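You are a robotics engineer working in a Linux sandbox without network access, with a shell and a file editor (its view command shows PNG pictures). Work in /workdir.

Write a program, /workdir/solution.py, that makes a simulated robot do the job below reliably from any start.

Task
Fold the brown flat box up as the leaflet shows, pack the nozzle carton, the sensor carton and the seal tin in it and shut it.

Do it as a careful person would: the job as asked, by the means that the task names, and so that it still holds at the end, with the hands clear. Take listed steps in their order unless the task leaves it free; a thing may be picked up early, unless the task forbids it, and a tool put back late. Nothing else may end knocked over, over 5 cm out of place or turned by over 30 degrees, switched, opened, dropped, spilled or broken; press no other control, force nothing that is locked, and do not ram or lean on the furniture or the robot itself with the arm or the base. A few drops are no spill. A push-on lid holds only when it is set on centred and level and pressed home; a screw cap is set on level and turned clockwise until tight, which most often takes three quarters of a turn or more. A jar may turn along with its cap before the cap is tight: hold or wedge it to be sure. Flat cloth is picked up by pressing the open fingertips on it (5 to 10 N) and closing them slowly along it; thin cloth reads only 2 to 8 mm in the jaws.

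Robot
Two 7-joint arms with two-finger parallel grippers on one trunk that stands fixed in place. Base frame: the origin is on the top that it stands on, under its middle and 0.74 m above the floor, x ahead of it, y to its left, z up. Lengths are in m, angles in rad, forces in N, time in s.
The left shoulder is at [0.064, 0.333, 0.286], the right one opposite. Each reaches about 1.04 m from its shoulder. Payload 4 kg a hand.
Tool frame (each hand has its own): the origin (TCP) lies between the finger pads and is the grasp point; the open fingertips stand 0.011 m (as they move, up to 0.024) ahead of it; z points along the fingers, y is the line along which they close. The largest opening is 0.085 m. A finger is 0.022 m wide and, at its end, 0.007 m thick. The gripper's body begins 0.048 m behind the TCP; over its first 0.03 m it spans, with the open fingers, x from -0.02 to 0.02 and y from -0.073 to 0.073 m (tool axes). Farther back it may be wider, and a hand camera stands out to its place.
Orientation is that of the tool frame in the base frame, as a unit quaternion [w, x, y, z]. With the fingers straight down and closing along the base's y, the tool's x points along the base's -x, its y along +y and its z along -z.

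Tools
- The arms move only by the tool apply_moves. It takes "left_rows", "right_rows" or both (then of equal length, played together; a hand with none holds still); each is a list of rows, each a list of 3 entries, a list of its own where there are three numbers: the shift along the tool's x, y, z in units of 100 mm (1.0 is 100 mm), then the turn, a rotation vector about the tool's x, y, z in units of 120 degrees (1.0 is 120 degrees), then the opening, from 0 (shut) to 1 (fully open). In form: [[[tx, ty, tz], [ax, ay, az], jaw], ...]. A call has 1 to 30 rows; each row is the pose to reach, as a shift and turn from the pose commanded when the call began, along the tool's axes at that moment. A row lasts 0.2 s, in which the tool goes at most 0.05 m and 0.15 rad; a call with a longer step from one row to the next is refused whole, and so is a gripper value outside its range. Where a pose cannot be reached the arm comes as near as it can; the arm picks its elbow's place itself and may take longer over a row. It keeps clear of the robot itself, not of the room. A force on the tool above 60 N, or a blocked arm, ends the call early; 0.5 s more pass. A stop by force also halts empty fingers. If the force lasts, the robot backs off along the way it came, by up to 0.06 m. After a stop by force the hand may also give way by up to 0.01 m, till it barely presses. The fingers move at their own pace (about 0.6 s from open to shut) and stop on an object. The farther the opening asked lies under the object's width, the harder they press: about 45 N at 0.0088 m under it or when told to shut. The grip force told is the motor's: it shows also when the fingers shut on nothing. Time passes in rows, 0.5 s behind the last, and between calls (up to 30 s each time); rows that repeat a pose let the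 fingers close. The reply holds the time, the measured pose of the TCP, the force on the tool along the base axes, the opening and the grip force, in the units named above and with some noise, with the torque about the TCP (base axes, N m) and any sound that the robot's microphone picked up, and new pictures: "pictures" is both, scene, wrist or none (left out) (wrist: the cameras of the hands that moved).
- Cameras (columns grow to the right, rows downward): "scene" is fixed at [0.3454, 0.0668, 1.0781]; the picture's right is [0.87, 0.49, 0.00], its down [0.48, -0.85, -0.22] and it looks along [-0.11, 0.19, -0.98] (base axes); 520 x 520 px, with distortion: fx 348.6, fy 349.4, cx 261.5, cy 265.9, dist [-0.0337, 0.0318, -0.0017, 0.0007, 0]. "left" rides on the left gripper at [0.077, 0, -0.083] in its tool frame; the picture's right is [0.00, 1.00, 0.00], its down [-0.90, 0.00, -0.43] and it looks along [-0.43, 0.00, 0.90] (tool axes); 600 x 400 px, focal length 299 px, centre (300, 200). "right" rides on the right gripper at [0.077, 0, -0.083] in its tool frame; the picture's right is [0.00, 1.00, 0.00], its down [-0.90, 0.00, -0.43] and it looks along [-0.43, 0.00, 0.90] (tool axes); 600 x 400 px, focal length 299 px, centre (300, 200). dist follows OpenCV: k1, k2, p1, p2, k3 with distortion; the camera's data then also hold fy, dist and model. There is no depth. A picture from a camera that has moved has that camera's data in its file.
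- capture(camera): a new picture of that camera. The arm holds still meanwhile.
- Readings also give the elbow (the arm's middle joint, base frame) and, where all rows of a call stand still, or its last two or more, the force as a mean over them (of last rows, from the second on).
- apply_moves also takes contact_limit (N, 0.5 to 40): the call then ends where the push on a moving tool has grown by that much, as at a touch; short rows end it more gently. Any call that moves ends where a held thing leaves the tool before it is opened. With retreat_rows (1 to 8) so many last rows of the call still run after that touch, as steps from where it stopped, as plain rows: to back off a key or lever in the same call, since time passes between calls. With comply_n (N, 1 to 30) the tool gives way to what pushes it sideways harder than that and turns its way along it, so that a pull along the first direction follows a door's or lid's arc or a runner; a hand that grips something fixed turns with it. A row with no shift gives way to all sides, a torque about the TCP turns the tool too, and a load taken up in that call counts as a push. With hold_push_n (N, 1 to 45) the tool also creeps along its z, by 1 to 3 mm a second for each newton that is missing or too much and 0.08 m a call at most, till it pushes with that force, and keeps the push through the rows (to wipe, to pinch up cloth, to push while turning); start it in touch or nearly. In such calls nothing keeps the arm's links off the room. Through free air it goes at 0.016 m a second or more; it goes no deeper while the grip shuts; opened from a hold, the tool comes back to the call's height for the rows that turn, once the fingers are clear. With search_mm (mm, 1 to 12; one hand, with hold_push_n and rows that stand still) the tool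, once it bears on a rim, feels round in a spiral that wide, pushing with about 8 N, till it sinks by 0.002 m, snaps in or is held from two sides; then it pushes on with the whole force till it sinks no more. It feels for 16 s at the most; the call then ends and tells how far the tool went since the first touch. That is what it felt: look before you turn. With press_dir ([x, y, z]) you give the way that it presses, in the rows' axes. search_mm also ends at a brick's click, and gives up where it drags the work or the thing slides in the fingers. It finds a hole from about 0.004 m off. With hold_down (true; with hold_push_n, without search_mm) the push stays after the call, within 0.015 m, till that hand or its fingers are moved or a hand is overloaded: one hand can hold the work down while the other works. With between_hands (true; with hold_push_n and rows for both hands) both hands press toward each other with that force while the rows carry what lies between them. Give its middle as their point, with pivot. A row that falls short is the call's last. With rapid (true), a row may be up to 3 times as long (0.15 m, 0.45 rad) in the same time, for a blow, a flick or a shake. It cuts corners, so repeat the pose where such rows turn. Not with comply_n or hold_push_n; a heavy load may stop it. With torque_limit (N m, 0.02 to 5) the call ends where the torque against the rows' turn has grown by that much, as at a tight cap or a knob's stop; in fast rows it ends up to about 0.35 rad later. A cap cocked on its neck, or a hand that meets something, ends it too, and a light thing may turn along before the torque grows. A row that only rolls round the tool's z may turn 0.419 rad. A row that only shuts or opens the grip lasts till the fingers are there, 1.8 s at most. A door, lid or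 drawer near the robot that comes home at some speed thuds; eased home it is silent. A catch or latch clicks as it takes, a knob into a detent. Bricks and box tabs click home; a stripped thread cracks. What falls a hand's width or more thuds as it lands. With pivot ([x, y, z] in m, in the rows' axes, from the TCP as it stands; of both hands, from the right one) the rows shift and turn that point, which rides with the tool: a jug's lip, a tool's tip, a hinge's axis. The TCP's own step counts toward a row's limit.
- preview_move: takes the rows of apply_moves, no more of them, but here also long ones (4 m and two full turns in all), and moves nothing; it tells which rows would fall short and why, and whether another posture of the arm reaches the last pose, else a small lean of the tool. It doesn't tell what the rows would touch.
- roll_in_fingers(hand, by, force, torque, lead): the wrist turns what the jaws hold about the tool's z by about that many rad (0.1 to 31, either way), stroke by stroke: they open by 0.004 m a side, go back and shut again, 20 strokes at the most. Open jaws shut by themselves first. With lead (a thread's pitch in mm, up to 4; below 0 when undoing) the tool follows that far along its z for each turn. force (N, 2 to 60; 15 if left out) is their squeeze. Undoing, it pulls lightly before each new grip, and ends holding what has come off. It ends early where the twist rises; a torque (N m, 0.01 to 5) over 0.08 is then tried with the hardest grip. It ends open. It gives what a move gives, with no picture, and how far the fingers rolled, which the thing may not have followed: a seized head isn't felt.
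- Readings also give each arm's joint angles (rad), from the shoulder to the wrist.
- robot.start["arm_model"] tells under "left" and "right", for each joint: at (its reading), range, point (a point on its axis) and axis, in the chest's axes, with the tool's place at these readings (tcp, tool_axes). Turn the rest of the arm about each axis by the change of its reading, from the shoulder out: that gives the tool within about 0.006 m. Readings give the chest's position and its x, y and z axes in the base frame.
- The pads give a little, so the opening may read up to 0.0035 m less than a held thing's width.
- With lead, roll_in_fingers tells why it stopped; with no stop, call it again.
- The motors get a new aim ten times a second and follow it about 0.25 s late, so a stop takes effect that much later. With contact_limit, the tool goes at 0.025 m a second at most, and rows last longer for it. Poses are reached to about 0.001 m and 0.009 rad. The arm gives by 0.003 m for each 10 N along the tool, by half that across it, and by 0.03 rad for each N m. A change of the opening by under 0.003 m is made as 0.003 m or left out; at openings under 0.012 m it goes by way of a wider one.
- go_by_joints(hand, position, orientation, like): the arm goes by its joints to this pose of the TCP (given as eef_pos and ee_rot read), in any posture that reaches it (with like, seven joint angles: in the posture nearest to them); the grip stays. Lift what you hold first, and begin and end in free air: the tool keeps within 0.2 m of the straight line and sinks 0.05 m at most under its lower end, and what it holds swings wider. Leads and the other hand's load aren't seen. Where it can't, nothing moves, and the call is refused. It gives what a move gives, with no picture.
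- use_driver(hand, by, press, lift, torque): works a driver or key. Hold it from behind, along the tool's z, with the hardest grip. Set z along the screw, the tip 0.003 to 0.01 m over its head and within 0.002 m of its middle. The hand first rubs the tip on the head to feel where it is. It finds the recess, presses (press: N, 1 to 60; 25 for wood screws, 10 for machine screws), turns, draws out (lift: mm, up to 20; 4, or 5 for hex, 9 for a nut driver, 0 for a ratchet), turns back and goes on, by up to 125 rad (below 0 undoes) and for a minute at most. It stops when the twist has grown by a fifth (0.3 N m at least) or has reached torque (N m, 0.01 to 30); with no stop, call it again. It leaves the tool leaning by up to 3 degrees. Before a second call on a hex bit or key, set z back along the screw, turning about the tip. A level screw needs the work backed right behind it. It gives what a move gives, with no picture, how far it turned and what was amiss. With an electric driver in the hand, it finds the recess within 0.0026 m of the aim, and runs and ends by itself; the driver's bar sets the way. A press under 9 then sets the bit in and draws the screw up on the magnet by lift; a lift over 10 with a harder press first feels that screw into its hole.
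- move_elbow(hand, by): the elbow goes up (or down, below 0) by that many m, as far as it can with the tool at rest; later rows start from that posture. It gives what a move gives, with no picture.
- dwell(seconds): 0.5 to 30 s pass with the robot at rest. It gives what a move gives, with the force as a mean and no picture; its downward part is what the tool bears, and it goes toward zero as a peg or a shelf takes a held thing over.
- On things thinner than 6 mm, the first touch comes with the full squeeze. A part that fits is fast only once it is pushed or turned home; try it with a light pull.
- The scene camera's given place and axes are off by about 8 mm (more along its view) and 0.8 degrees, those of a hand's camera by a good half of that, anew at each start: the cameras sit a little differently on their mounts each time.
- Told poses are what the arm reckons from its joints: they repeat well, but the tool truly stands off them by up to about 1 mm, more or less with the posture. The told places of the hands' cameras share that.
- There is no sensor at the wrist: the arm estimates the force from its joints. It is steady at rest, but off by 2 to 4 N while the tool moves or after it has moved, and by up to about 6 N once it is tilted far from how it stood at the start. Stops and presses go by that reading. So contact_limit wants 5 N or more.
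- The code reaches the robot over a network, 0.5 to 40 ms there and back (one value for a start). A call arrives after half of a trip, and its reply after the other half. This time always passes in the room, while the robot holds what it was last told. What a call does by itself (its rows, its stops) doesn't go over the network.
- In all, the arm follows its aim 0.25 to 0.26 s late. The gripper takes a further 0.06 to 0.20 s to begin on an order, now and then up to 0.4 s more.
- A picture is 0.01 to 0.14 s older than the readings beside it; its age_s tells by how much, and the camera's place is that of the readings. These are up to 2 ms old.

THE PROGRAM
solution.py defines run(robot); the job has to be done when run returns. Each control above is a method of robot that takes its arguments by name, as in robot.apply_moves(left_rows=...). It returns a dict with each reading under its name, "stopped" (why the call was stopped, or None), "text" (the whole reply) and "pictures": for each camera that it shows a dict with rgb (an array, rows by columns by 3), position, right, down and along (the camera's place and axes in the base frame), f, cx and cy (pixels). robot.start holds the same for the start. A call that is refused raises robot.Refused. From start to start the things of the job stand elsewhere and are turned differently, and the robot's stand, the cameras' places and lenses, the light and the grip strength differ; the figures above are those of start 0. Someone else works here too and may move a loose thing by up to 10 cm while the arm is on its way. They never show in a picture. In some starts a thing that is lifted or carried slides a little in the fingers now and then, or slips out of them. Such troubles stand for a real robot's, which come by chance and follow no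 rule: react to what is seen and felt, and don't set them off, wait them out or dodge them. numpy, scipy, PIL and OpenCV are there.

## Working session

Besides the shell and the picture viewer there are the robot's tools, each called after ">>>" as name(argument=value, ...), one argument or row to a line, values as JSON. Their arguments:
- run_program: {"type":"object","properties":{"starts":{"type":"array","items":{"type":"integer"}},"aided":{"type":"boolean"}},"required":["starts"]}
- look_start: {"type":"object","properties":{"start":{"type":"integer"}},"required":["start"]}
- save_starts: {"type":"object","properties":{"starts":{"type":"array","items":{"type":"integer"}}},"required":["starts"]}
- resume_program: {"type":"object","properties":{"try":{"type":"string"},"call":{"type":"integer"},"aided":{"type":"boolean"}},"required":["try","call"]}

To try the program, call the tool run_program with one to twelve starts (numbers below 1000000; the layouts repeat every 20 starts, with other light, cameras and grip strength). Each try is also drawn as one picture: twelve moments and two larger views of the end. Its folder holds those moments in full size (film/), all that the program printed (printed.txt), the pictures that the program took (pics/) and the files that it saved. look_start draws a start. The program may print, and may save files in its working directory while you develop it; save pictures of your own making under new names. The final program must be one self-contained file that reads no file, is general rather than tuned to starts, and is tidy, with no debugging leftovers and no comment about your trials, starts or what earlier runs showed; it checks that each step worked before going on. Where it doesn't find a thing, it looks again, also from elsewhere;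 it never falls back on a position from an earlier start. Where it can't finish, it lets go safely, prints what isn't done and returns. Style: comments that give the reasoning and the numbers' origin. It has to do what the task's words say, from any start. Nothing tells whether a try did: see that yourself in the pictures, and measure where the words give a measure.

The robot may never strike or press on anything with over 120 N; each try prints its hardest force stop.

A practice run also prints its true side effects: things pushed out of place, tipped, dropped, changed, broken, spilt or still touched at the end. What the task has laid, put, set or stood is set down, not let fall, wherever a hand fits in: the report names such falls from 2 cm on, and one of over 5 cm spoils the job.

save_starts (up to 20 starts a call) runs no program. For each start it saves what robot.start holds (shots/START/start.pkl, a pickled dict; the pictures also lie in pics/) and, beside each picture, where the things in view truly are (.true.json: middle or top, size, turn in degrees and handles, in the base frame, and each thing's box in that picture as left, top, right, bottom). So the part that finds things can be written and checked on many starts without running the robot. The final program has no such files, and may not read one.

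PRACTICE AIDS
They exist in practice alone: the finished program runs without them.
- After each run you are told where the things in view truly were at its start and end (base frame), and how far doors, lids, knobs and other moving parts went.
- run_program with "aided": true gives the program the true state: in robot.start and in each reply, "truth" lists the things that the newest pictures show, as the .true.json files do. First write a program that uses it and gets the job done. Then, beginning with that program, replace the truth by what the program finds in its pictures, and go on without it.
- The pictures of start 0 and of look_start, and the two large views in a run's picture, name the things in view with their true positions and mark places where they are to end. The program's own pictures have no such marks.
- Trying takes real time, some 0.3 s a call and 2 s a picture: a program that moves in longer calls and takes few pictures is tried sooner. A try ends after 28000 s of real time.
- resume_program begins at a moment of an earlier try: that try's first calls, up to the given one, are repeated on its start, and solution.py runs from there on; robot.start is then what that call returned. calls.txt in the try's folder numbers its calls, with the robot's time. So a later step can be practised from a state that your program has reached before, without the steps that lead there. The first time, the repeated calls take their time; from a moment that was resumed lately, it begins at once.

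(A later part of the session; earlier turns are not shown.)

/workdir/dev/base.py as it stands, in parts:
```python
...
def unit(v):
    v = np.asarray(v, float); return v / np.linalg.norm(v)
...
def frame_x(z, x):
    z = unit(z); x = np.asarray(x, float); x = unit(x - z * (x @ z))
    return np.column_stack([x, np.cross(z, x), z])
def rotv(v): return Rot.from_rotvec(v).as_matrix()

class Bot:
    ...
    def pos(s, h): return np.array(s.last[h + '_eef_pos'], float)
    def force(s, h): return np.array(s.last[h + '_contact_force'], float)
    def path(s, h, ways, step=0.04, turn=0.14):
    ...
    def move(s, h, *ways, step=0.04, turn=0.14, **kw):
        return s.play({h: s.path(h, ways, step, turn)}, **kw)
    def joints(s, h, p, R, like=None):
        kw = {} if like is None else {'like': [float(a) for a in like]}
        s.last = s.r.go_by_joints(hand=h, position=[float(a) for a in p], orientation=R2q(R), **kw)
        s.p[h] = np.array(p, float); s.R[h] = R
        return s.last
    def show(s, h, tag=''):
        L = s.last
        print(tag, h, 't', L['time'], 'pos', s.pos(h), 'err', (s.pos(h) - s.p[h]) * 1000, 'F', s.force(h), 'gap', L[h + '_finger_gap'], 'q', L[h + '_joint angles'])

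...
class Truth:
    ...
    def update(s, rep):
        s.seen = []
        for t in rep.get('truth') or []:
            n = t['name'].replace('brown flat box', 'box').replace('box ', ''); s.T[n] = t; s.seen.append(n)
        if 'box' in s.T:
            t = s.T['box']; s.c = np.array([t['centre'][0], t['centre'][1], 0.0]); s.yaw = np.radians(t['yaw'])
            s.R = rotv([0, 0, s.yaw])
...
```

View /tmp/o0.png

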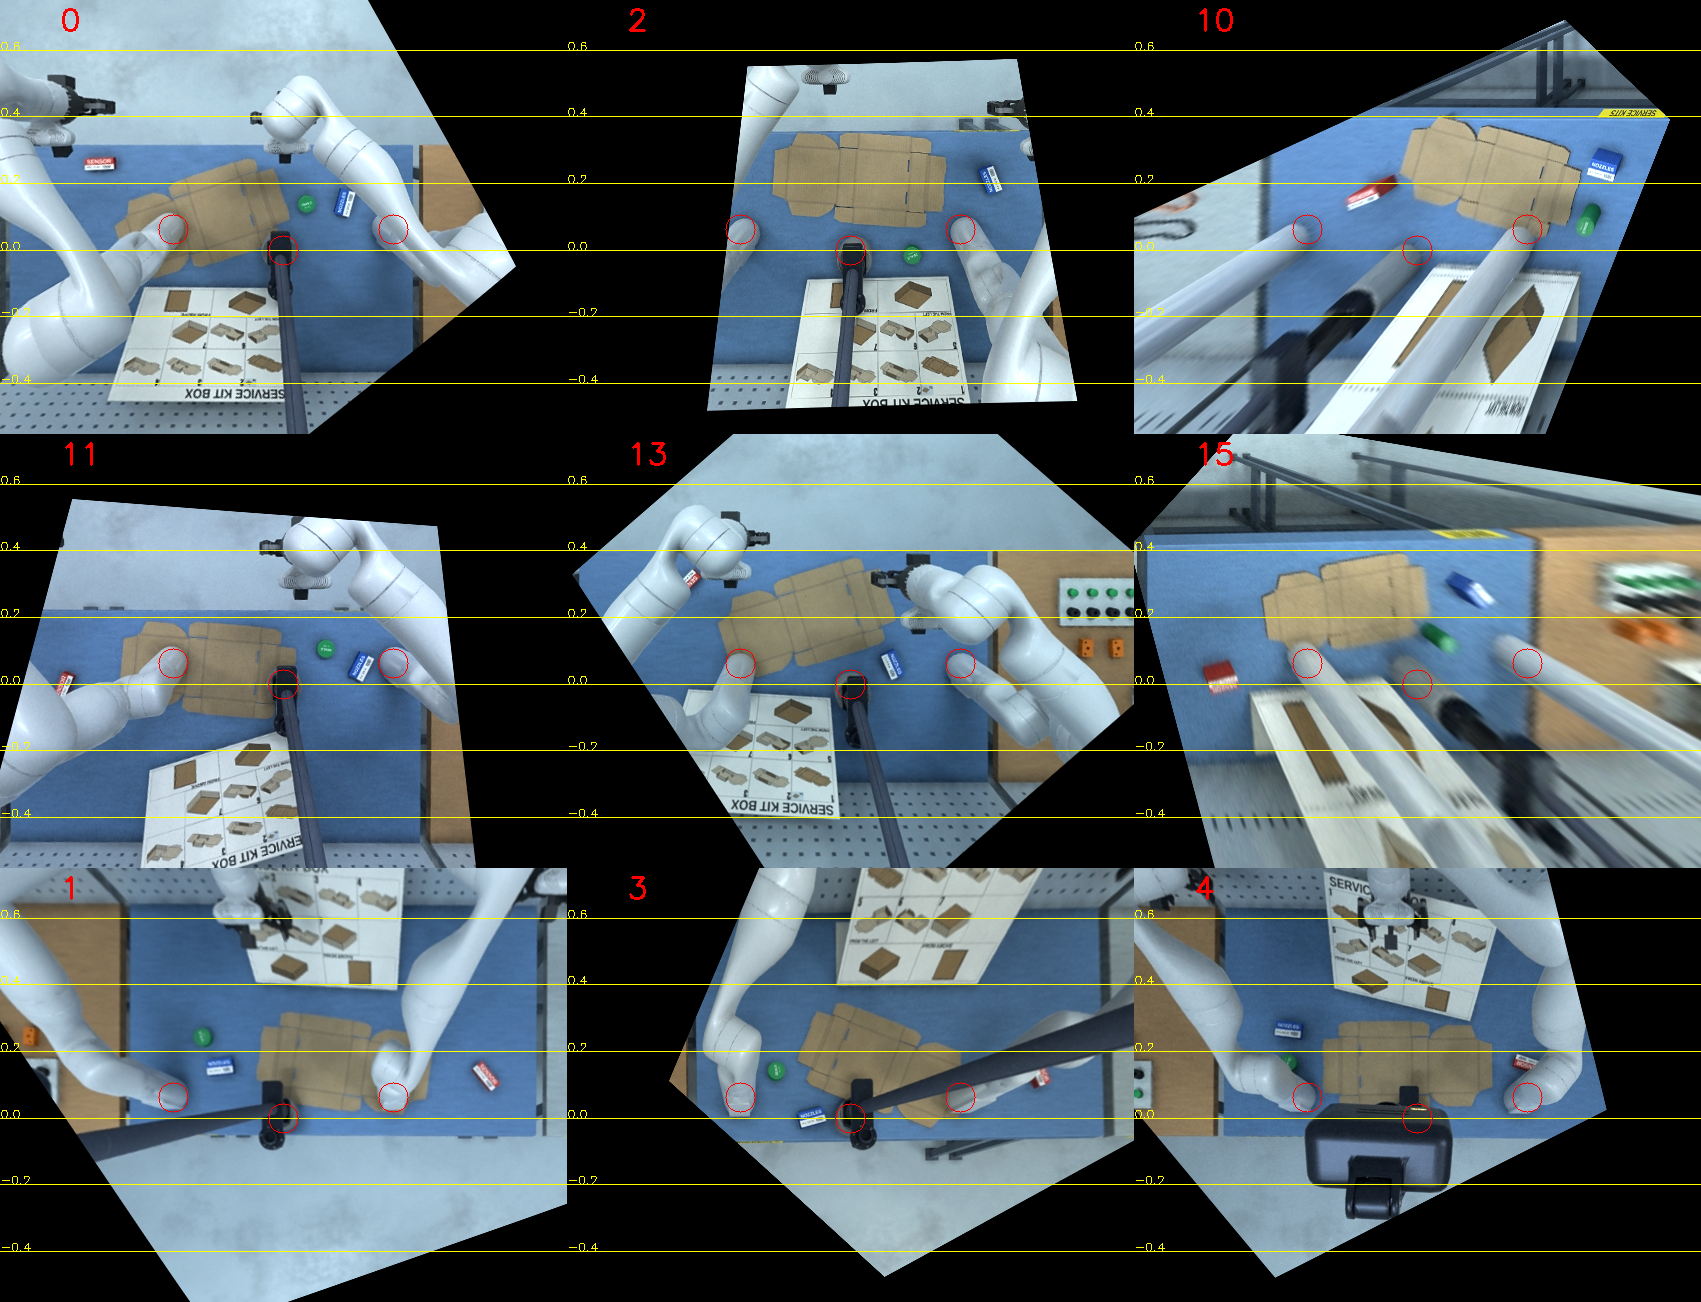

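View /tmp/o1.png

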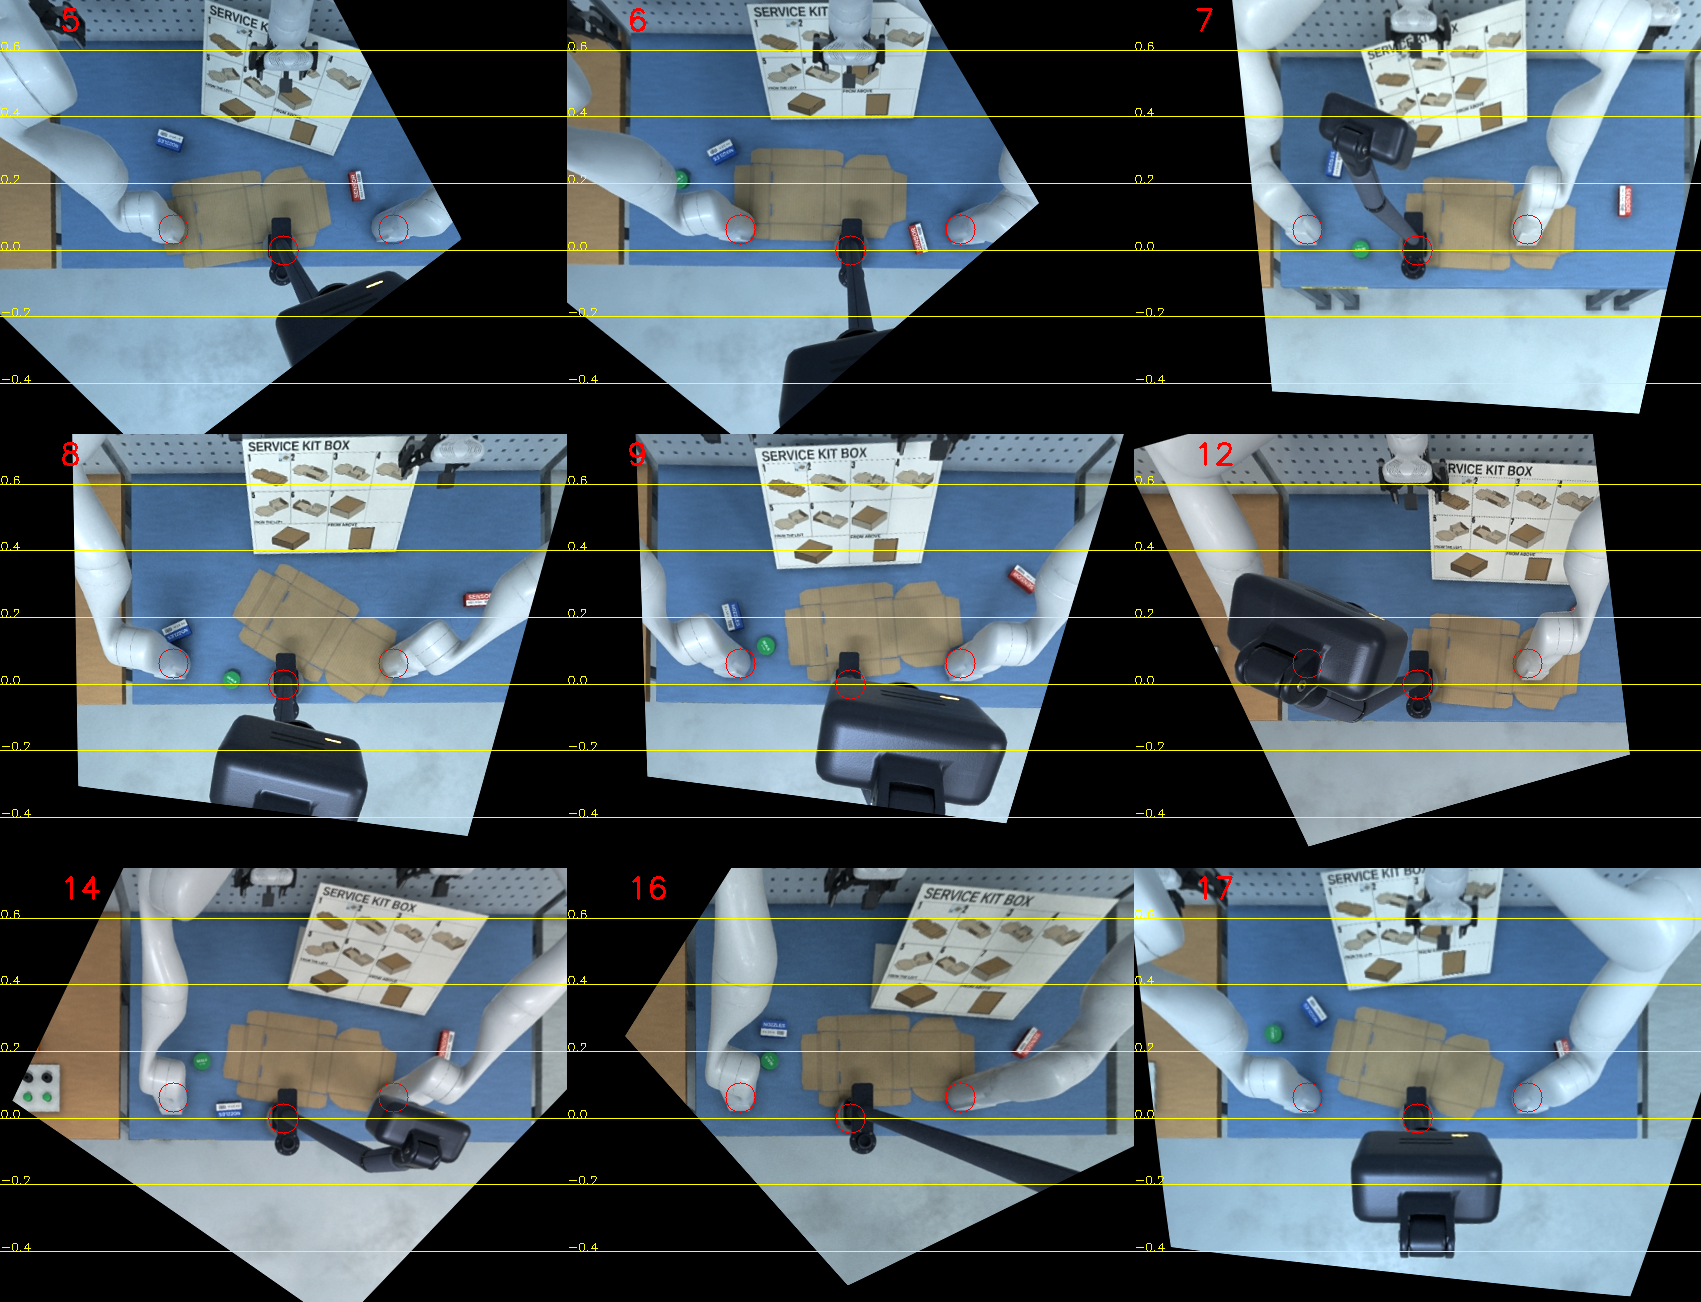

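```bash
cd /workdir && cat > dev/t5.py <<'EOF'
def run(robot):
    b = Bot(robot); T = Truth(b)
    TIP = 0.024
    zr = unit([0.05, -0.15, -1]); Rr = frame_x(zr, [0, 1, 0])
    ph = T.P(-0.02, 0.03, 0.003)
    b.move('left', (None, None, 0), ([0.3, 0.1, 0.3], None), (ph - zr * (TIP + 0.15), Rr), (ph - zr * (TIP + 0.005), Rr))
    b.move('left', *[(None,)] * 10, hold_push_n=30, hold_down=True, press_dir=(Rr.T @ -Z).tolist())
    b.show('left', 'held')
    c0, R0 = T.c.copy(), T.R.copy()
    P = lambda x, y, z: c0 + R0 @ np.array([x, y, z])
    V = lambda x, y, z=0: R0 @ np.array([x, y, z], float)
    h = 'right'
    b.move(h, (None, None, 0), (P(0.17, -0.03, 0.1),))
    def trial(name, side, lean, dz, push):
        a = np.radians(lean)
        zt = V(-np.sin(a), 0, -np.cos(a))
        R = frame_x(zt, V(0, -1)) if side == 'back' else frame_x(zt, V(1, 0))
        half = 0.007 if side == 'back' else 0.011
        lead = zt * TIP + half * V(-np.cos(a), 0, np.sin(a))     # TCP -> leading corner
        lift = 2 * half * np.sin(a)
        edge = 0.1357
        def at(x, z): return (P(x, -0.03, z) - lead, R)
        b.move(h, (b.p[h] + Z * 0.01,), at(edge + 0.008, 0.02), at(edge + 0.008, lift + dz), step=0.02)
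        f0 = b.force(h)
        z0 = lift + dz
        b.move(h, at(edge - push, z0), (None,), step=0.002)
        f1 = R0.T @ (b.force(h) - f0); e1 = R0.T @ (b.pos(h) - b.p[h])
        ways = []
        for d in range(2, 15, 2):
            t = np.radians(d)
            ways.append(at(0.0865 + (0.0492 - push) * np.cos(t), z0 + 0.0492 * np.sin(t)))
        b.move(h, *ways, (None,), pictures='wrist'); T.update(b.last)
        f2 = R0.T @ (b.force(h) - f0)
        ang = T.T['right side']['now'] if 'right side' in T.seen else None
        print(side, 'lean', lean, 'dz', dz, 'push', push, '-> F', f1, 'defl', e1 * 1000, 'F2', f2, 'ANGLE', ang, T.T['box']['centre'])
        b.move(h, *ways[::-1], at(edge - push, z0), at(edge + 0.008, z0 + 0.001))
    for side in ('back', 'narrow'):
        for lean, dz in [(0, -0.0005), (0, 0.0005), (0, 0.0012), (4, -0.0005), (8, -0.0005)]:
            for push in (0.003, 0.006):
                trial('', side, lean, dz, push)
EOF
cat dev/base.py dev/t5.py > solution.py
```

```text
(no output)
```

>>> run_program(
  starts=[13],
  aided=true,
)

```text
start 13: the program ran to its end; ended at 168 s after 83 calls; force stops 0; side effects: kit box is still touched; picture: runs/013_start13/film.png
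truly, at the start (base frame, m): brown flat box middle [0.228, 0.067, 0.002], turned 17.0 degrees; nozzle carton middle [0.077, -0.12, 0.01], turned -156.0 degrees; brown flat box inside top [0.227, 0.069, 0.003], turned 17.0 degrees; sensor carton middle [0.315, 0.485, 0.01], turned 135.0 degrees; seal tin middle [0.265, -0.265, 0.01], turned 15.0 degrees; brown flat box right front ear middle [0.365, -0.004, 0.002], turned to -0.0 degrees (shut 90.0, open 0.0); brown flat box inner wall middle [0.274, -0.088, 0.002], turned to 0.0 degrees (shut 90.0, open 0.0); brown flat box wall top middle [0.266, -0.061, 0.002], turned to -0.0 degrees (shut 90.0, open 0.0); brown flat box front wall middle [0.258, -0.035, 0.002], turned to -0.0 degrees (shut 90.0, open 0.0); brown flat box right back ear middle [0.303, 0.2, 0.002], turned to 0.0 degrees (shut 90.0, open 0.0); brown flat box right lid wing middle [0.263, 0.298, 0.002], turned to 0.0 degrees (shut 90.0, open 0.0); brown flat box right side middle [0.334, 0.099, 0.002], turned to 0.0 degrees (shut 90.0, open 0.0); brown flat box left front ear middle [0.152, -0.068, 0.002], turned to -0.0 degrees (shut 90.0, open 0.0); brown flat box lid middle [0.168, 0.265, 0.002], turned to 0.0 degrees (shut 90.0, open 0.0); brown flat box back wall middle [0.197, 0.169, 0.002], turned to -0.0 degrees (shut 90.0, open 0.0); brown flat box left side middle [0.121, 0.035, 0.002], turned to 0.0 degrees (shut 90.0, open 0.0)
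truly, at the end (base frame, m): brown flat box middle [0.227, 0.066, 0.002], turned 17.0 degrees; nozzle carton middle [0.077, -0.12, 0.01], turned -156.0 degrees; brown flat box inside top [0.227, 0.068, 0.003], turned 17.0 degrees; sensor carton middle [0.315, 0.485, 0.01], turned 135.0 degrees; seal tin middle [0.265, -0.265, 0.01], turned 15.0 degrees; brown flat box back wall middle [0.197, 0.168, 0.002], turned to 0.1 degrees (shut 90.0, open 0.0); brown flat box right side middle [0.334, 0.099, 0.002], turned to 0.1 degrees (shut 90.0, open 0.0); brown flat box left side middle [0.121, 0.034, 0.002], turned to 0.1 degrees (shut 90.0, open 0.0); brown flat box right front ear middle [0.365, -0.004, 0.002], turned to -0.0 degrees (shut 90.0, open 0.0); brown flat box front wall middle [0.258, -0.035, 0.002], turned to -0.0 degrees (shut 90.0, open 0.0); brown flat box right back ear middle [0.303, 0.2, 0.002], turned to 0.1 degrees (shut 90.0, open 0.0); brown flat box wall top middle [0.266, -0.062, 0.002], turned to -0.0 degrees (shut 90.0, open 0.0); brown flat box left front ear middle [0.152, -0.069, 0.002], turned to -0.0 degrees (shut 90.0, open 0.0); brown flat box lid middle [0.167, 0.265, 0.002], turned to -0.0 degrees (shut 90.0, open 0.0); brown flat box inner wall middle [0.274, -0.088, 0.002], turned to -0.0 degrees (shut 90.0, open 0.0); brown flat box left lid wing middle [0.07, 0.239, 0.002], turned to 0.0 degrees (shut 90.0, open 0.0)
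truly, parts that move: brown flat box right front ear turns from 90 (shut) to 0 (open) degrees: -0 at the start, -0 to -0 on the way, -0 at the end; brown flat box inner wall turns from 90 (shut) to 0 (open) degrees: 0 at the start, 0 to 0 on the way, -0 at the end; brown flat box wall top turns from 90 (shut) to 0 (open) degrees: -0 at the start, -0 to -0 on the way, -0 at the end; brown flat box front wall turns from 90 (shut) to 0 (open) degrees: -0 at the start, -0 to -0 on the way, -0 at the end; brown flat box right back ear turns from 90 (shut) to 0 (open) degrees: 0 at the start, 0 to 0.1 on the way, 0.1 at the end; brown flat box right lid wing turns from 90 (shut) to 0 (open) degrees: 0 at the start, 0 to 0 on the way, 0 at the end; brown flat box right side turns from 90 (shut) to 0 (open) degrees: 0 at the start, 0 to 0.1 on the way, 0.1 at the end; brown flat box left front ear turns from 90 (shut) to 0 (open) degrees: -0 at the start, -0 to -0 on the way, -0 at the end
ush 0.003 -> F [ 0.2284 -0.279  -0.5   ] defl [ 1.4475  0.8591 24.2   ] F2 [-0.5019  1.0946 -2.7   ] ANGLE 0.0 [0.228, 0.067, 0.002]
back lean 0 dz 0.0012 push 0.006 -> F [ 0.324  -0.3082  0.7   ] defl [ 1.5944  1.104  24.3   ] F2 [-0.1383 -0.7943 -0.1   ] ANGLE 0.0 [0.228, 0.067, 0.002]
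back lean 4 dz -0.0005 push 0.003 -> F [ 1.0385 -1.0495  0.7   ] defl [-0.3345  0.7928 36.0702] F2 [ 0.3612 -0.5287 -0.1   ] ANGLE 0.0 [0.228, 0.067, 0.002]
back lean 4 dz -0.0005 push 0.006 -> F [ 1.8438  0.9003 -1.4   ] defl [-0.5116  1.3458 35.4702] F2 [ 1.1981  0.1565 -2.5   ] ANGLE 0.0 [0.228, 0.067, 0.002]
back lean 8 dz -0.0005 push 0.003 -> F [0.6323 0.0158 0.1   ] defl [-2.4568  0.8433 46.9594] F2 [ 1.3309 -0.0932 -0.4   ] ANGLE 0.0 [0.228, 0.067, 0.002]
back lean 8 dz -0.0005 push 0.006 -> F [ 0.1913 -0.0585 -0.9   ] defl [-2.788   1.2343 46.2594] F2 [ 0.1462  0.4782 -1.6   ] ANGLE 0.0 [0.227, 0.067, 0.002]
narrow lean 0 dz -0.0005 push 0.003 -> F [-0.3374 -0.4197  0.    ] defl [ 6.6804  9.8527 60.2   ] F2 [-1.3254  1.1372 -1.6   ] ANGLE 0.0 [0.227, 0.067, 0.002]
narrow lean 0 dz -0.0005 push 0.006 -> F [ 0.5445 -0.2711 -1.2   ] defl [10.5679 11.0453 59.4   ] F2 [ 0.4702  0.1699 -0.8   ] ANGLE 0.0 [0.227, 0.067, 0.002]
narrow lean 0 dz 0.0005 push 0.003 -> F [ 0.2601 -1.5435  0.    ] defl [ 6.8473  6.9783 48.2   ] F2 [ 0.9587 -1.6525 -1.1   ] ANGLE 0.0 [0.227, 0.067, 0.002]
narrow lean 0 dz 0.0005 push 0.006 -> F [ 0.2388 -1.9552 -0.9   ] defl [ 9.6219  9.6614 48.2   ] F2 [-0.7041 -0.935  -2.4   ] ANGLE 0.0 [0.227, 0.067, 0.002]
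narrow lean 0 dz 0.0012 push 0.003 -> F [ 0.5232 -0.6828 -1.4   ] defl [ 6.6932  6.8163 48.4   ] F2 [ 0.3478 -1.2566 -1.6   ] ANGLE 0.0 [0.227, 0.066, 0.002]
narrow lean 0 dz 0.0012 push 0.006 -> F [ 1.3199 -2.1812 -0.1   ] defl [10.0045  9.5445 48.3   ] F2 [-0.0426 -0.8235 -0.8   ] ANGLE 0.0 [0.227, 0.066, 0.002]
narrow lean 4 dz -0.0005 push 0.003 -> F [ 0.547  -1.6312 -1.    ] defl [ 5.1226  5.0151 47.9911] F2 [ 0.3161  0.0079 -2.1   ] ANGLE 0.0 [0.227, 0.066, 0.002]
narrow lean 4 dz -0.0005 push 0.006 -> F [-0.6432 -2.1039  0.    ] defl [ 8.5721  8.5376 48.3911] F2 [-0.1675 -0.8899 -0.9   ] ANGLE 0.1 [0.227, 0.066, 0.002]
narrow lean 8 dz -0.0005 push 0.003 -> F [-0.2845 -1.2724 -0.5   ] defl [ 3.6349  3.6257 48.5027] F2 [ 0.2126  0.3533 -1.4   ] ANGLE 0.1 [0.227, 0.066, 0.002]
narrow lean 8 dz -0.0005 push 0.006 -> F [ 0.2497  0.1328 -2.4   ] defl [ 6.9967  6.8613 48.6027] F2 [ 0.7066 -0.4252 -3.4   ] ANGLE 0.1 [0.227, 0.066, 0.002]
```

```bash
cd /workdir; cat $(ls -d runs/* | tail -1)/printed.txt | cut -c1-200 | head -12
```

```text
held left t 8.3 pos [0.1999 0.0923 0.0277] err [ 1.2295 -1.8383 -3.9442] F [ 1.2  1.4 15.6] gap 0.0 q [0.175, 1.251, -1.48, 2.527, 1.611, 1.243, 1.998]
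back lean 0 dz -0.0005 push 0.003 -> F [ 0.2869 -0.0877 -0.1   ] defl [ 1.065   0.9761 24.1   ] F2 [-0.6987  0.109  -1.9   ] ANGLE 0.0 [0.228, 0.067, 0.002]
back lean 0 dz -0.0005 push 0.006 -> F [ 2.1971  0.6877 -1.5   ] defl [ 1.5944  1.104  24.1   ] F2 [ 0.3984 -0.7492 -3.    ] ANGLE 0.0 [0.228, 0.067, 0.002]
back lean 0 dz 0.0005 push 0.003 -> F [1.1238 0.5975 0.2   ] defl [ 1.2776  1.3294 24.    ] F2 [-1.3017  0.1888 -0.2   ] ANGLE 0.0 [0.228, 0.067, 0.002]
back lean 0 dz 0.0005 push 0.006 -> F [ 1.3973 -0.2181 -0.4   ] defl [ 1.2996  1.5078 23.9   ] F2 [ 0.0134  0.7279 -3.3   ] ANGLE 0.0 [0.228, 0.067, 0.002]
back lean 0 dz 0.0012 push 0.003 -> F [ 0.2284 -0.279  -0.5   ] defl [ 1.4475  0.8591 24.2   ] F2 [-0.5019  1.0946 -2.7   ] ANGLE 0.0 [0.228, 0.067, 0.002]
back lean 0 dz 0.0012 push 0.006 -> F [ 0.324  -0.3082  0.7   ] defl [ 1.5944  1.104  24.3   ] F2 [-0.1383 -0.7943 -0.1   ] ANGLE 0.0 [0.228, 0.067, 0.002]
back lean 4 dz -0.0005 push 0.003 -> F [ 1.0385 -1.0495  0.7   ] defl [-0.3345  0.7928 36.0702] F2 [ 0.3612 -0.5287 -0.1   ] ANGLE 0.0 [0.228, 0.067, 0.002]
back lean 4 dz -0.0005 push 0.006 -> F [ 1.8438  0.9003 -1.4   ] defl [-0.5116  1.3458 35.4702] F2 [ 1.1981  0.1565 -2.5   ] ANGLE 0.0 [0.228, 0.067, 0.002]
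back lean 8 dz -0.0005 push 0.003 -> F [0.6323 0.0158 0.1   ] defl [-2.4568  0.8433 46.9594] F2 [ 1.3309 -0.0932 -0.4   ] ANGLE 0.0 [0.228, 0.067, 0.002]
back lean 8 dz -0.0005 push 0.006 -> F [ 0.1913 -0.0585 -0.9   ] defl [-2.788   1.2343 46.2594] F2 [ 0.1462  0.4782 -1.6   ] ANGLE 0.0 [0.227, 0.067, 0.002]
narrow lean 0 dz -0.0005 push 0.003 -> F [-0.3374 -0.4197  0.    ] defl [ 6.6804  9.8527 60.2   ] F2 [-1.3254  1.1372 -1.6   ] ANGLE 0.0 [0.227, 0.067, 0.002]
```

```bash
cd /workdir && cat > dev/kin0.py <<'EOF'
exec(open('/workdir/dev/base.py').read())
import pickle
class Kin:
    def __init__(s, m, chest):
        s.at = np.array(m['at']); s.pt = np.array(m['point']) + chest; s.ax = np.array([unit(a) for a in m['axis']])
        s.tcp = np.array(m['tcp']) + chest; s.Rt = Rot.from_matrix(np.array(m['tool_axes']).T).as_matrix(); s.rng = np.array(m['range'])
    def fk(s, q):
        R = np.eye(3); t = np.zeros(3); pts = []; axs = []
        for i in range(7):
            p = R @ s.pt[i] + t; a = R @ s.ax[i]; pts.append(p); axs.append(a)
            G = rotv(a * (q[i] - s.at[i])); R = G @ R; t = G @ (t - p) + p
        return R @ s.tcp + t, R @ s.Rt, np.array(pts), np.array(axs)
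    def ik(s, q, p, R, W=np.ones(7)):
        q = np.array(q, float)
        for _ in range(30):
            p0, R0, pts, axs = s.fk(q)
            e = np.r_[p - p0, Rot.from_matrix(R @ R0.T).as_rotvec()]
            if np.abs(e).max() < 1e-5: break
            J = np.vstack([np.cross(axs, p0 - pts).T, axs.T]) * W
            q += W * (J.T @ np.linalg.solve(J @ J.T + 1e-5 * np.eye(6), e))
        return q
if __name__ == '__main__':
    st = pickle.load(open('shots/9/start.pkl', 'rb'))
    class F: start = st
    b = Bot(F)
    K = {h: Kin(st['arm_model'][h], np.array(st['chest position'])) for h in ('left', 'right')}
    for h in K:
        p, R, pts, axs = K[h].fk(np.zeros(7)); print(h, p, '\n', R, '\n', pts, '\n', axs)
    h = 'left'; R = frame_x(-Z, [0, 1, 0]); q = K[h].at
    for ways, seen in [([([0.25, 0.05, 0.30], R, 0), ([0.2, 0.0, 0.10], R, 0)], [0.346, 0.984, -1.41, 2.07, 1.1, 1.178, 2.438]), ([([0.065, 0, 0.1],)], [0.709, 0.897, -1.37, 2.154, 1.054, 1.08, 2.053]), ([([0.2, 0, 0.1],), ([0.2, -0.15, 0.06],), ([0.1244, -0.247, 0.06],)], [0.965, 1.23, -1.22, 1.283, 1.134, 1.354, 2.573])]:
        for p, R_, j in b.path(h, ways): q = K[h].ik(q, p, R_)
        b.p[h], b.R[h] = p, R_
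        print(q, seen, K[h].fk(np.array(seen))[0])
    b = Bot(F); h = 'right'; q = K[h].at
    zr = unit([0.0, 0.1, -1]); Rr = frame_x(zr, [0, -1, 0]); ph = np.array([0.1567, -0.0368, 0.003])
    for p, R_, j in b.path(h, [([0.3, -0.1, 0.33], None), (ph - zr * (0.174), Rr), (ph - zr * (0.024), Rr)]): q = K[h].ik(q, p, R_)
    print(q, [0.86, 0.613, -0.476, 2.4, 1.246, 0.255, 2.243])
EOF
python3 dev/kin0.py
```

```text
left [0.06   0.3289 1.3304] 
 [[-1.      0.0002 -0.    ]
 [-0.0002 -1.     -0.    ]
 [-0.     -0.      1.    ]] 
 [[0.06   0.3303 0.1575]
 [0.06   0.3357 0.2858]
 [0.0599 0.3421 0.4962]
 [0.06   0.3357 0.7065]
 [0.06   0.3294 0.9149]
 [0.06   0.3292 1.0209]
 [0.06   0.329  1.1883]] 
 [[ 0.      0.     -1.    ]
 [ 0.      1.      0.    ]
 [-0.0001  0.      1.    ]
 [-0.0001  1.      0.    ]
 [-0.0001  0.      1.    ]
 [-0.0002  1.     -0.    ]
 [-0.     -0.      1.    ]]
right [ 0.0599 -0.3284  1.3305] 
 [[-1.      0.     -0.0001]
 [-0.     -1.     -0.0001]
 [-0.0001 -0.0001  1.    ]] 
 [[ 0.06   -0.3297  0.1575]
 [ 0.06   -0.3351  0.2858]
 [ 0.06   -0.3414  0.4962]
 [ 0.06   -0.3351  0.7066]
 [ 0.0599 -0.3287  0.9151]
 [ 0.0599 -0.3286  1.021 ]
 [ 0.0599 -0.3284  1.1885]] 
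 [[ 0.      0.      1.    ]
 [ 0.      1.      0.    ]
 [ 0.     -0.     -1.    ]
 [-0.      1.      0.    ]
 [ 0.0001  0.0001 -1.    ]
 [ 0.      1.      0.0001]
 [ 0.0001  0.0001 -1.    ]]
[ 0.5427  0.623  -0.889   2.0705  0.7009  0.7785  2.843 ] [0.346, 0.984, -1.41, 2.07, 1.1, 1.178, 2.438] [0.1996 0.0003 0.0996]
[ 0.9173  0.5636 -0.8726  2.1584  0.6731  0.7158  2.4645] [0.709, 0.897, -1.37, 2.154, 1.054, 1.08, 2.053] [0.065  0.0007 0.0997]
[ 1.0972  1.0265 -0.7615  1.2889  0.7224  1.1031  2.7785] [0.965, 1.23, -1.22, 1.283, 1.134, 1.354, 2.573] [ 0.1242 -0.2465  0.0604]
[ 0.9831  0.5799 -0.3008  2.4     0.9792  0.1565  2.5157] [0.86, 0.613, -0.476, 2.4, 1.246, 0.255, 2.243]
```

```bash
cd /workdir && cat > dev/t6.py <<'EOF'
import re
def run(robot):
    b = Bot(robot)
    def probe(h, p0, p1, R, tag, jaw=0):
        try:
            b.joints(h, p0, R)
        except robot.Refused as e:
            print(tag, 'refused', e); return
        if abs(b.jaw[h] - jaw) > 0.01: b.move(h, (None, None, jaw), (None,), (None,), (None,), (None,))
        p0 = np.array(p0); p1 = np.array(p1)
        rows = b.rows(h, [(p0 + (p1 - p0) * k / 30, R, jaw) for k in range(1, 31)])
        r = robot.preview_move(**{h + '_rows': rows})
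        m = re.search(r'\(row (\d+): ([^;]*); short by ([\d.]+) m', r['text'])
        if m:
            k = int(m.group(1)); print(tag, 'stops at', p0 + (p1 - p0) * k / 30 - unit(p1 - p0) * float(m.group(3)), m.group(2), 'q', b.last[h + '_joint angles'])
        else: print(tag, r['text'][:100])
    b.move('left', (None, None, 0), ([0.4, 0.1, 0.3],))
    b.joints('left', [0.35, 0.05, 0.15], frame_x(-Z, [0, 1, 0])); b.show('left')
    for nm, x in [('cam away', [0, -1, 0]), ('cam +x', [1, 0, 0]), ('cam -x', [-1, 0, 0]), ('cam to', [0, 1, 0])]:
        probe('right', [0.35, -0.17, 0.15], [0.35, 0.03, 0.15], frame_x(-Z, x), nm)
    for lean in (8, 15, 25):
        for nm, x in [('cam away', [0, -1, 0]), ('cam +x', [1, 0, 0])]:
            probe('right', [0.35, -0.12, 0.15], [0.35, 0.05, 0.15], frame_x([0, np.sin(np.radians(lean)), -np.cos(np.radians(lean))], x), nm + ' lean %d' % lean)
    probe('right', [0.35, -0.17, 0.15], [0.35, 0.03, 0.15], frame_x(-Z, [1, 0, 0]), 'cam +x open', 1)
    probe('right', [0.55, 0.05, 0.15], [0.35, 0.05, 0.15], frame_x(-Z, [1, 0, 0]), 'from +x, cam away')
    probe('right', [0.17, 0.05, 0.15], [0.35, 0.05, 0.15], frame_x(-Z, [0, -1, 0]), 'from -x, cam -y')
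    b.joints('right', [0.35, -0.3, 0.3], frame_x(-Z, [1, 0, 0]))
    b.joints('left', [0.4, 0.4, 0.3], frame_x(-Z, [1, 0, 0]))
    for z in (0.05, 0.15):
        probe('right', [0.2, 0, z], [0.0, 0, z], frame_x(-Z, [1, 0, 0]), 'mast vertical cam away')
    for z in (0.04, 0.1, 0.2, 0.3, 0.4):
        probe('right', [0.15, 0, z], [-0.1, 0, z], frame_x([-1, 0, -0.5], [0, 0, 1]), 'mast pointed')
    for y in (-0.03, -0.06, -0.09, 0.03, 0.06, 0.09):
        probe('right', [0.15, y, 0.05], [-0.1, y, 0.05], frame_x(-Z, [1, 0, 0]), 'mast vertical y')
EOF
cat dev/base.py dev/t6.py > solution.py
```

```text
(no output)
```

>>> run_program(
  starts=[2],
)

```text
start 2: the program ran to its end; ended at 125 s after 59 calls; force stops 0; side effects: none; picture: runs/014_start2/film.png
truly, at the start (base frame, m): brown flat box middle [0.218, -0.082, 0.002], turned -4.0 degrees; nozzle carton middle [0.22, -0.401, 0.01], turned 21.0 degrees; brown flat box inside top [0.218, -0.08, 0.003], turned -4.0 degrees; seal tin middle [0.001, -0.168, 0.01], turned 114.0 degrees; brown flat box right front ear middle [0.321, -0.198, 0.002], turned to -0.0 degrees (shut 90.0, open 0.0); brown flat box right back ear middle [0.337, 0.015, 0.002], turned to 0.0 degrees (shut 90.0, open 0.0); brown flat box right lid wing middle [0.335, 0.12, 0.002], turned to 0.0 degrees (shut 90.0, open 0.0); brown flat box right side middle [0.329, -0.091, 0.002], turned to 0.0 degrees (shut 90.0, open 0.0); brown flat box inner wall middle [0.206, -0.243, 0.002], turned to 0.0 degrees (shut 90.0, open 0.0); brown flat box wall top middle [0.208, -0.216, 0.002], turned to -0.0 degrees (shut 90.0, open 0.0); brown flat box front wall middle [0.21, -0.188, 0.002], turned to -0.0 degrees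 (shut 90.0, open 0.0); brown flat box back wall middle [0.227, 0.024, 0.002], turned to -0.0 degrees (shut 90.0, open 0.0); brown flat box lid middle [0.234, 0.125, 0.002], turned to 0.0 degrees (shut 90.0, open 0.0)
truly, at the end (base frame, m): brown flat box middle [0.175, -0.025, 0.002], turned 6.0 degrees; nozzle carton middle [0.22, -0.401, 0.01], turned 21.0 degrees; brown flat box inside top [0.175, -0.023, 0.003], turned 6.0 degrees; seal tin middle [0.001, -0.168, 0.01], turned 114.0 degrees; brown flat box back wall middle [0.164, 0.081, 0.002], turned to 0.0 degrees (shut 90.0, open 0.0); brown flat box lid middle [0.154, 0.182, 0.002], turned to -0.0 degrees (shut 90.0, open 0.0); brown flat box left back ear middle [0.054, 0.07, 0.002], turned to 0.4 degrees (shut 90.0, open 0.0); brown flat box right back ear middle [0.275, 0.092, 0.002], turned to 0.2 degrees (shut 90.0, open 0.0); brown flat box left lid wing middle [0.054, 0.175, 0.002], turned to 0.1 degrees (shut 90.0, open 0.0); brown flat box right lid wing middle [0.254, 0.195, 0.002], turned to 0.0 degrees (shut 90.0, open 0.0); brown flat box left side middle [0.064, -0.036, 0.002], turned to 0.4 degrees (shut 90.0, open 0.0); brown flat box right side middle [0.286, -0.013, 0.002], turned to 0.4 degrees (shut 90.0, open 0.0); brown flat box lid flap middle [0.145, 0.278, 0.002], turned to 0.0 degrees (shut 90.0, open 0.0); brown flat box front wall middle [0.186, -0.13, 0.002], turned to 0.2 degrees (shut 90.0, open 0.0); brown flat box left front ear middle [0.075, -0.143, 0.002], turned to 0.2 degrees (shut 90.0, open 0.0); brown flat box wall top middle [0.188, -0.158, 0.002], turned to -0.0 degrees (shut 90.0, open 0.0)
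truly, parts that move: brown flat box right front ear turns from 90 (shut) to 0 (open) degrees: -0 at the start, -0 to 0.2 on the way, 0.2 at the end; brown flat box right back ear turns from 90 (shut) to 0 (open) degrees: 0 at the start, 0 to 0.2 on the way, 0.2 at the end; brown flat box right lid wing turns from 90 (shut) to 0 (open) degrees: 0 at the start, 0 to 0 on the way, 0 at the end; brown flat box right side turns from 90 (shut) to 0 (open) degrees: 0 at the start, 0 to 0.4 on the way, 0.4 at the end; brown flat box inner wall turns from 90 (shut) to 0 (open) degrees: 0 at the start, 0 to 0 on the way, -0 at the end; brown flat box wall top turns from 90 (shut) to 0 (open) degrees: -0 at the start, -0 to -0 on the way, -0 at the end; brown flat box front wall turns from 90 (shut) to 0 (open) degrees: -0 at the start, -0 to 0.2 on the way, 0.2 at the end; brown flat box back wall turns from 90 (shut) to 0 (open) degrees: -0 at the start, -0 to -0 on the way, 0 at the end
337, 0.689, 2.121, -0.501, 0.766, -1.609]
cam +x lean 8 stops at [ 0.35   -0.0013  0.15  ] the arm would meet the other arm q [0.267, 0.316, -0.314, 2.098, -0.035, 0.667, -0.536]
cam away lean 15 stops at [0.35   0.0223 0.15  ] the arm would meet the other arm q [0.888, 0.305, 0.586, 2.178, -0.648, 0.73, -1.408]
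cam +x lean 15 stops at [0.35   0.0233 0.15  ] the arm would meet the other arm q [0.024, 0.323, -0.485, 2.154, -0.152, 0.583, -0.358]
cam away lean 25 every row is in reach
cam +x lean 25 every row is in reach
cam +x open stops at [ 0.35   -0.0437  0.15  ] the arm would meet the other arm q [0.325, 0.293, -0.216, 2.105, 0.091, 0.749, -0.599]
from +x, cam away stops at [0.4503 0.05   0.15  ] the arm would meet the other arm q [0.67, 0.869, 0.024, 1.019, -0.014, 1.253, -0.651]
from -x, cam -y stops at [0.238 0.05  0.15 ] the arm would meet the other arm q [1.796, 0.461, 0.702, 1.936, -0.38, 0.88, -2.475]
mast vertical cam away stops at [0.065 0.    0.05 ] the arm would meet the robot's body q [1.312, 0.559, 0.197, 2.145, -0.236, 0.454, -0.929]
mast vertical cam away stops at [0.0393 0.     0.15  ] the arm would meet the robot's body q [1.234, 0.332, 0.084, 2.032, -0.035, 0.78, -1.127]
mast pointed stops at [0.08 0.   0.04] the arm would meet the robot's body q [0.082, 1.712, -1.367, 1.623, 0.59, 1.337, 1.672]
mast pointed stops at [0.056 0.    0.1  ] the arm would meet the robot's body q [0.087, 1.552, -1.354, 1.658, 0.429, 1.319, 1.689]
mast pointed stops at [0.0207 0.     0.2   ] the arm would meet the robot's body q [0.079, 1.333, -1.4, 1.658, 0.216, 1.375, 1.682]
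mast pointed stops at [-0.0043  0.      0.3   ] the arm would meet the robot's body q [0.07, 1.182, -1.513, 1.58, 0.075, 1.494, 1.593]
mast pointed stops at [-0.0293  0.      0.4   ] the arm would meet the robot's body q [0.08, 1.045, -1.602, 1.426, -0.056, 1.639, 1.492]
mast vertical y stops at [ 0.059 -0.03   0.05 ] the arm would meet the robot's body q [1.164, 0.511, -0.148, 2.279, 0.206, 0.36, -1.482]
mast vertical y stops at [ 0.0413 -0.06    0.05  ] the arm would meet the robot's body q [1.136, 0.482, -0.138, 2.368, 0.216, 0.298, -1.461]
mast vertical y every row is in reach
mast vertical y stops at [0.059 0.03  0.05 ] the arm would meet the robot's body q [1.276, 0.576, -0.072, 2.093, 0.099, 0.476, -1.428]
mast vertical y stops at [0.0413 0.06   0.05  ] the arm would meet the robot's body q [1.306, 0.614, -0.049, 1.995, 0.051, 0.538, -1.391]
mast vertical y every row is in reach
```

```bash
cd /workdir; cat $(ls -d runs/* | tail -1)/printed.txt | cut -c1-200 | head -10
```

```text
 left t 16.3 pos [0.3496 0.0504 0.1496] err [-0.4  0.4 -0.4] F [ 0.5 -1.2 -0.4] gap 0.0 q [1.306, 0.492, 0.763, 1.908, -0.428, 0.915, -1.901]
cam away stops at [ 0.35  -0.057  0.15 ] the arm would meet the other arm q [0.712, 0.284, 0.264, 2.117, -0.112, 0.754, -1.944]
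cam +x stops at [ 0.35   -0.0473  0.15  ] the arm would meet the other arm q [-0.089, 0.387, -0.759, 2.091, 0.372, 0.799, -0.895]
cam -x stops at [ 0.35   -0.0397  0.15  ] the arm would meet the other arm q [-0.396, 0.724, -1.377, 2.079, 0.827, 1.077, 1.742]
cam to stops at [ 0.35   -0.0437  0.15  ] the arm would meet the other arm q [0.162, 0.318, -0.419, 2.1, 0.185, 0.761, 0.871]
cam away lean 8 stops at [ 0.35   -0.0013  0.15  ] the arm would meet the other arm q [1.061, 0.337, 0.689, 2.121, -0.501, 0.766, -1.609]
cam +x lean 8 stops at [ 0.35   -0.0013  0.15  ] the arm would meet the other arm q [0.267, 0.316, -0.314, 2.098, -0.035, 0.667, -0.536]
cam away lean 15 stops at [0.35   0.0223 0.15  ] the arm would meet the other arm q [0.888, 0.305, 0.586, 2.178, -0.648, 0.73, -1.408]
cam +x lean 15 stops at [0.35   0.0233 0.15  ] the arm would meet the other arm q [0.024, 0.323, -0.485, 2.154, -0.152, 0.583, -0.358]
cam away lean 25 every row is in reach
```

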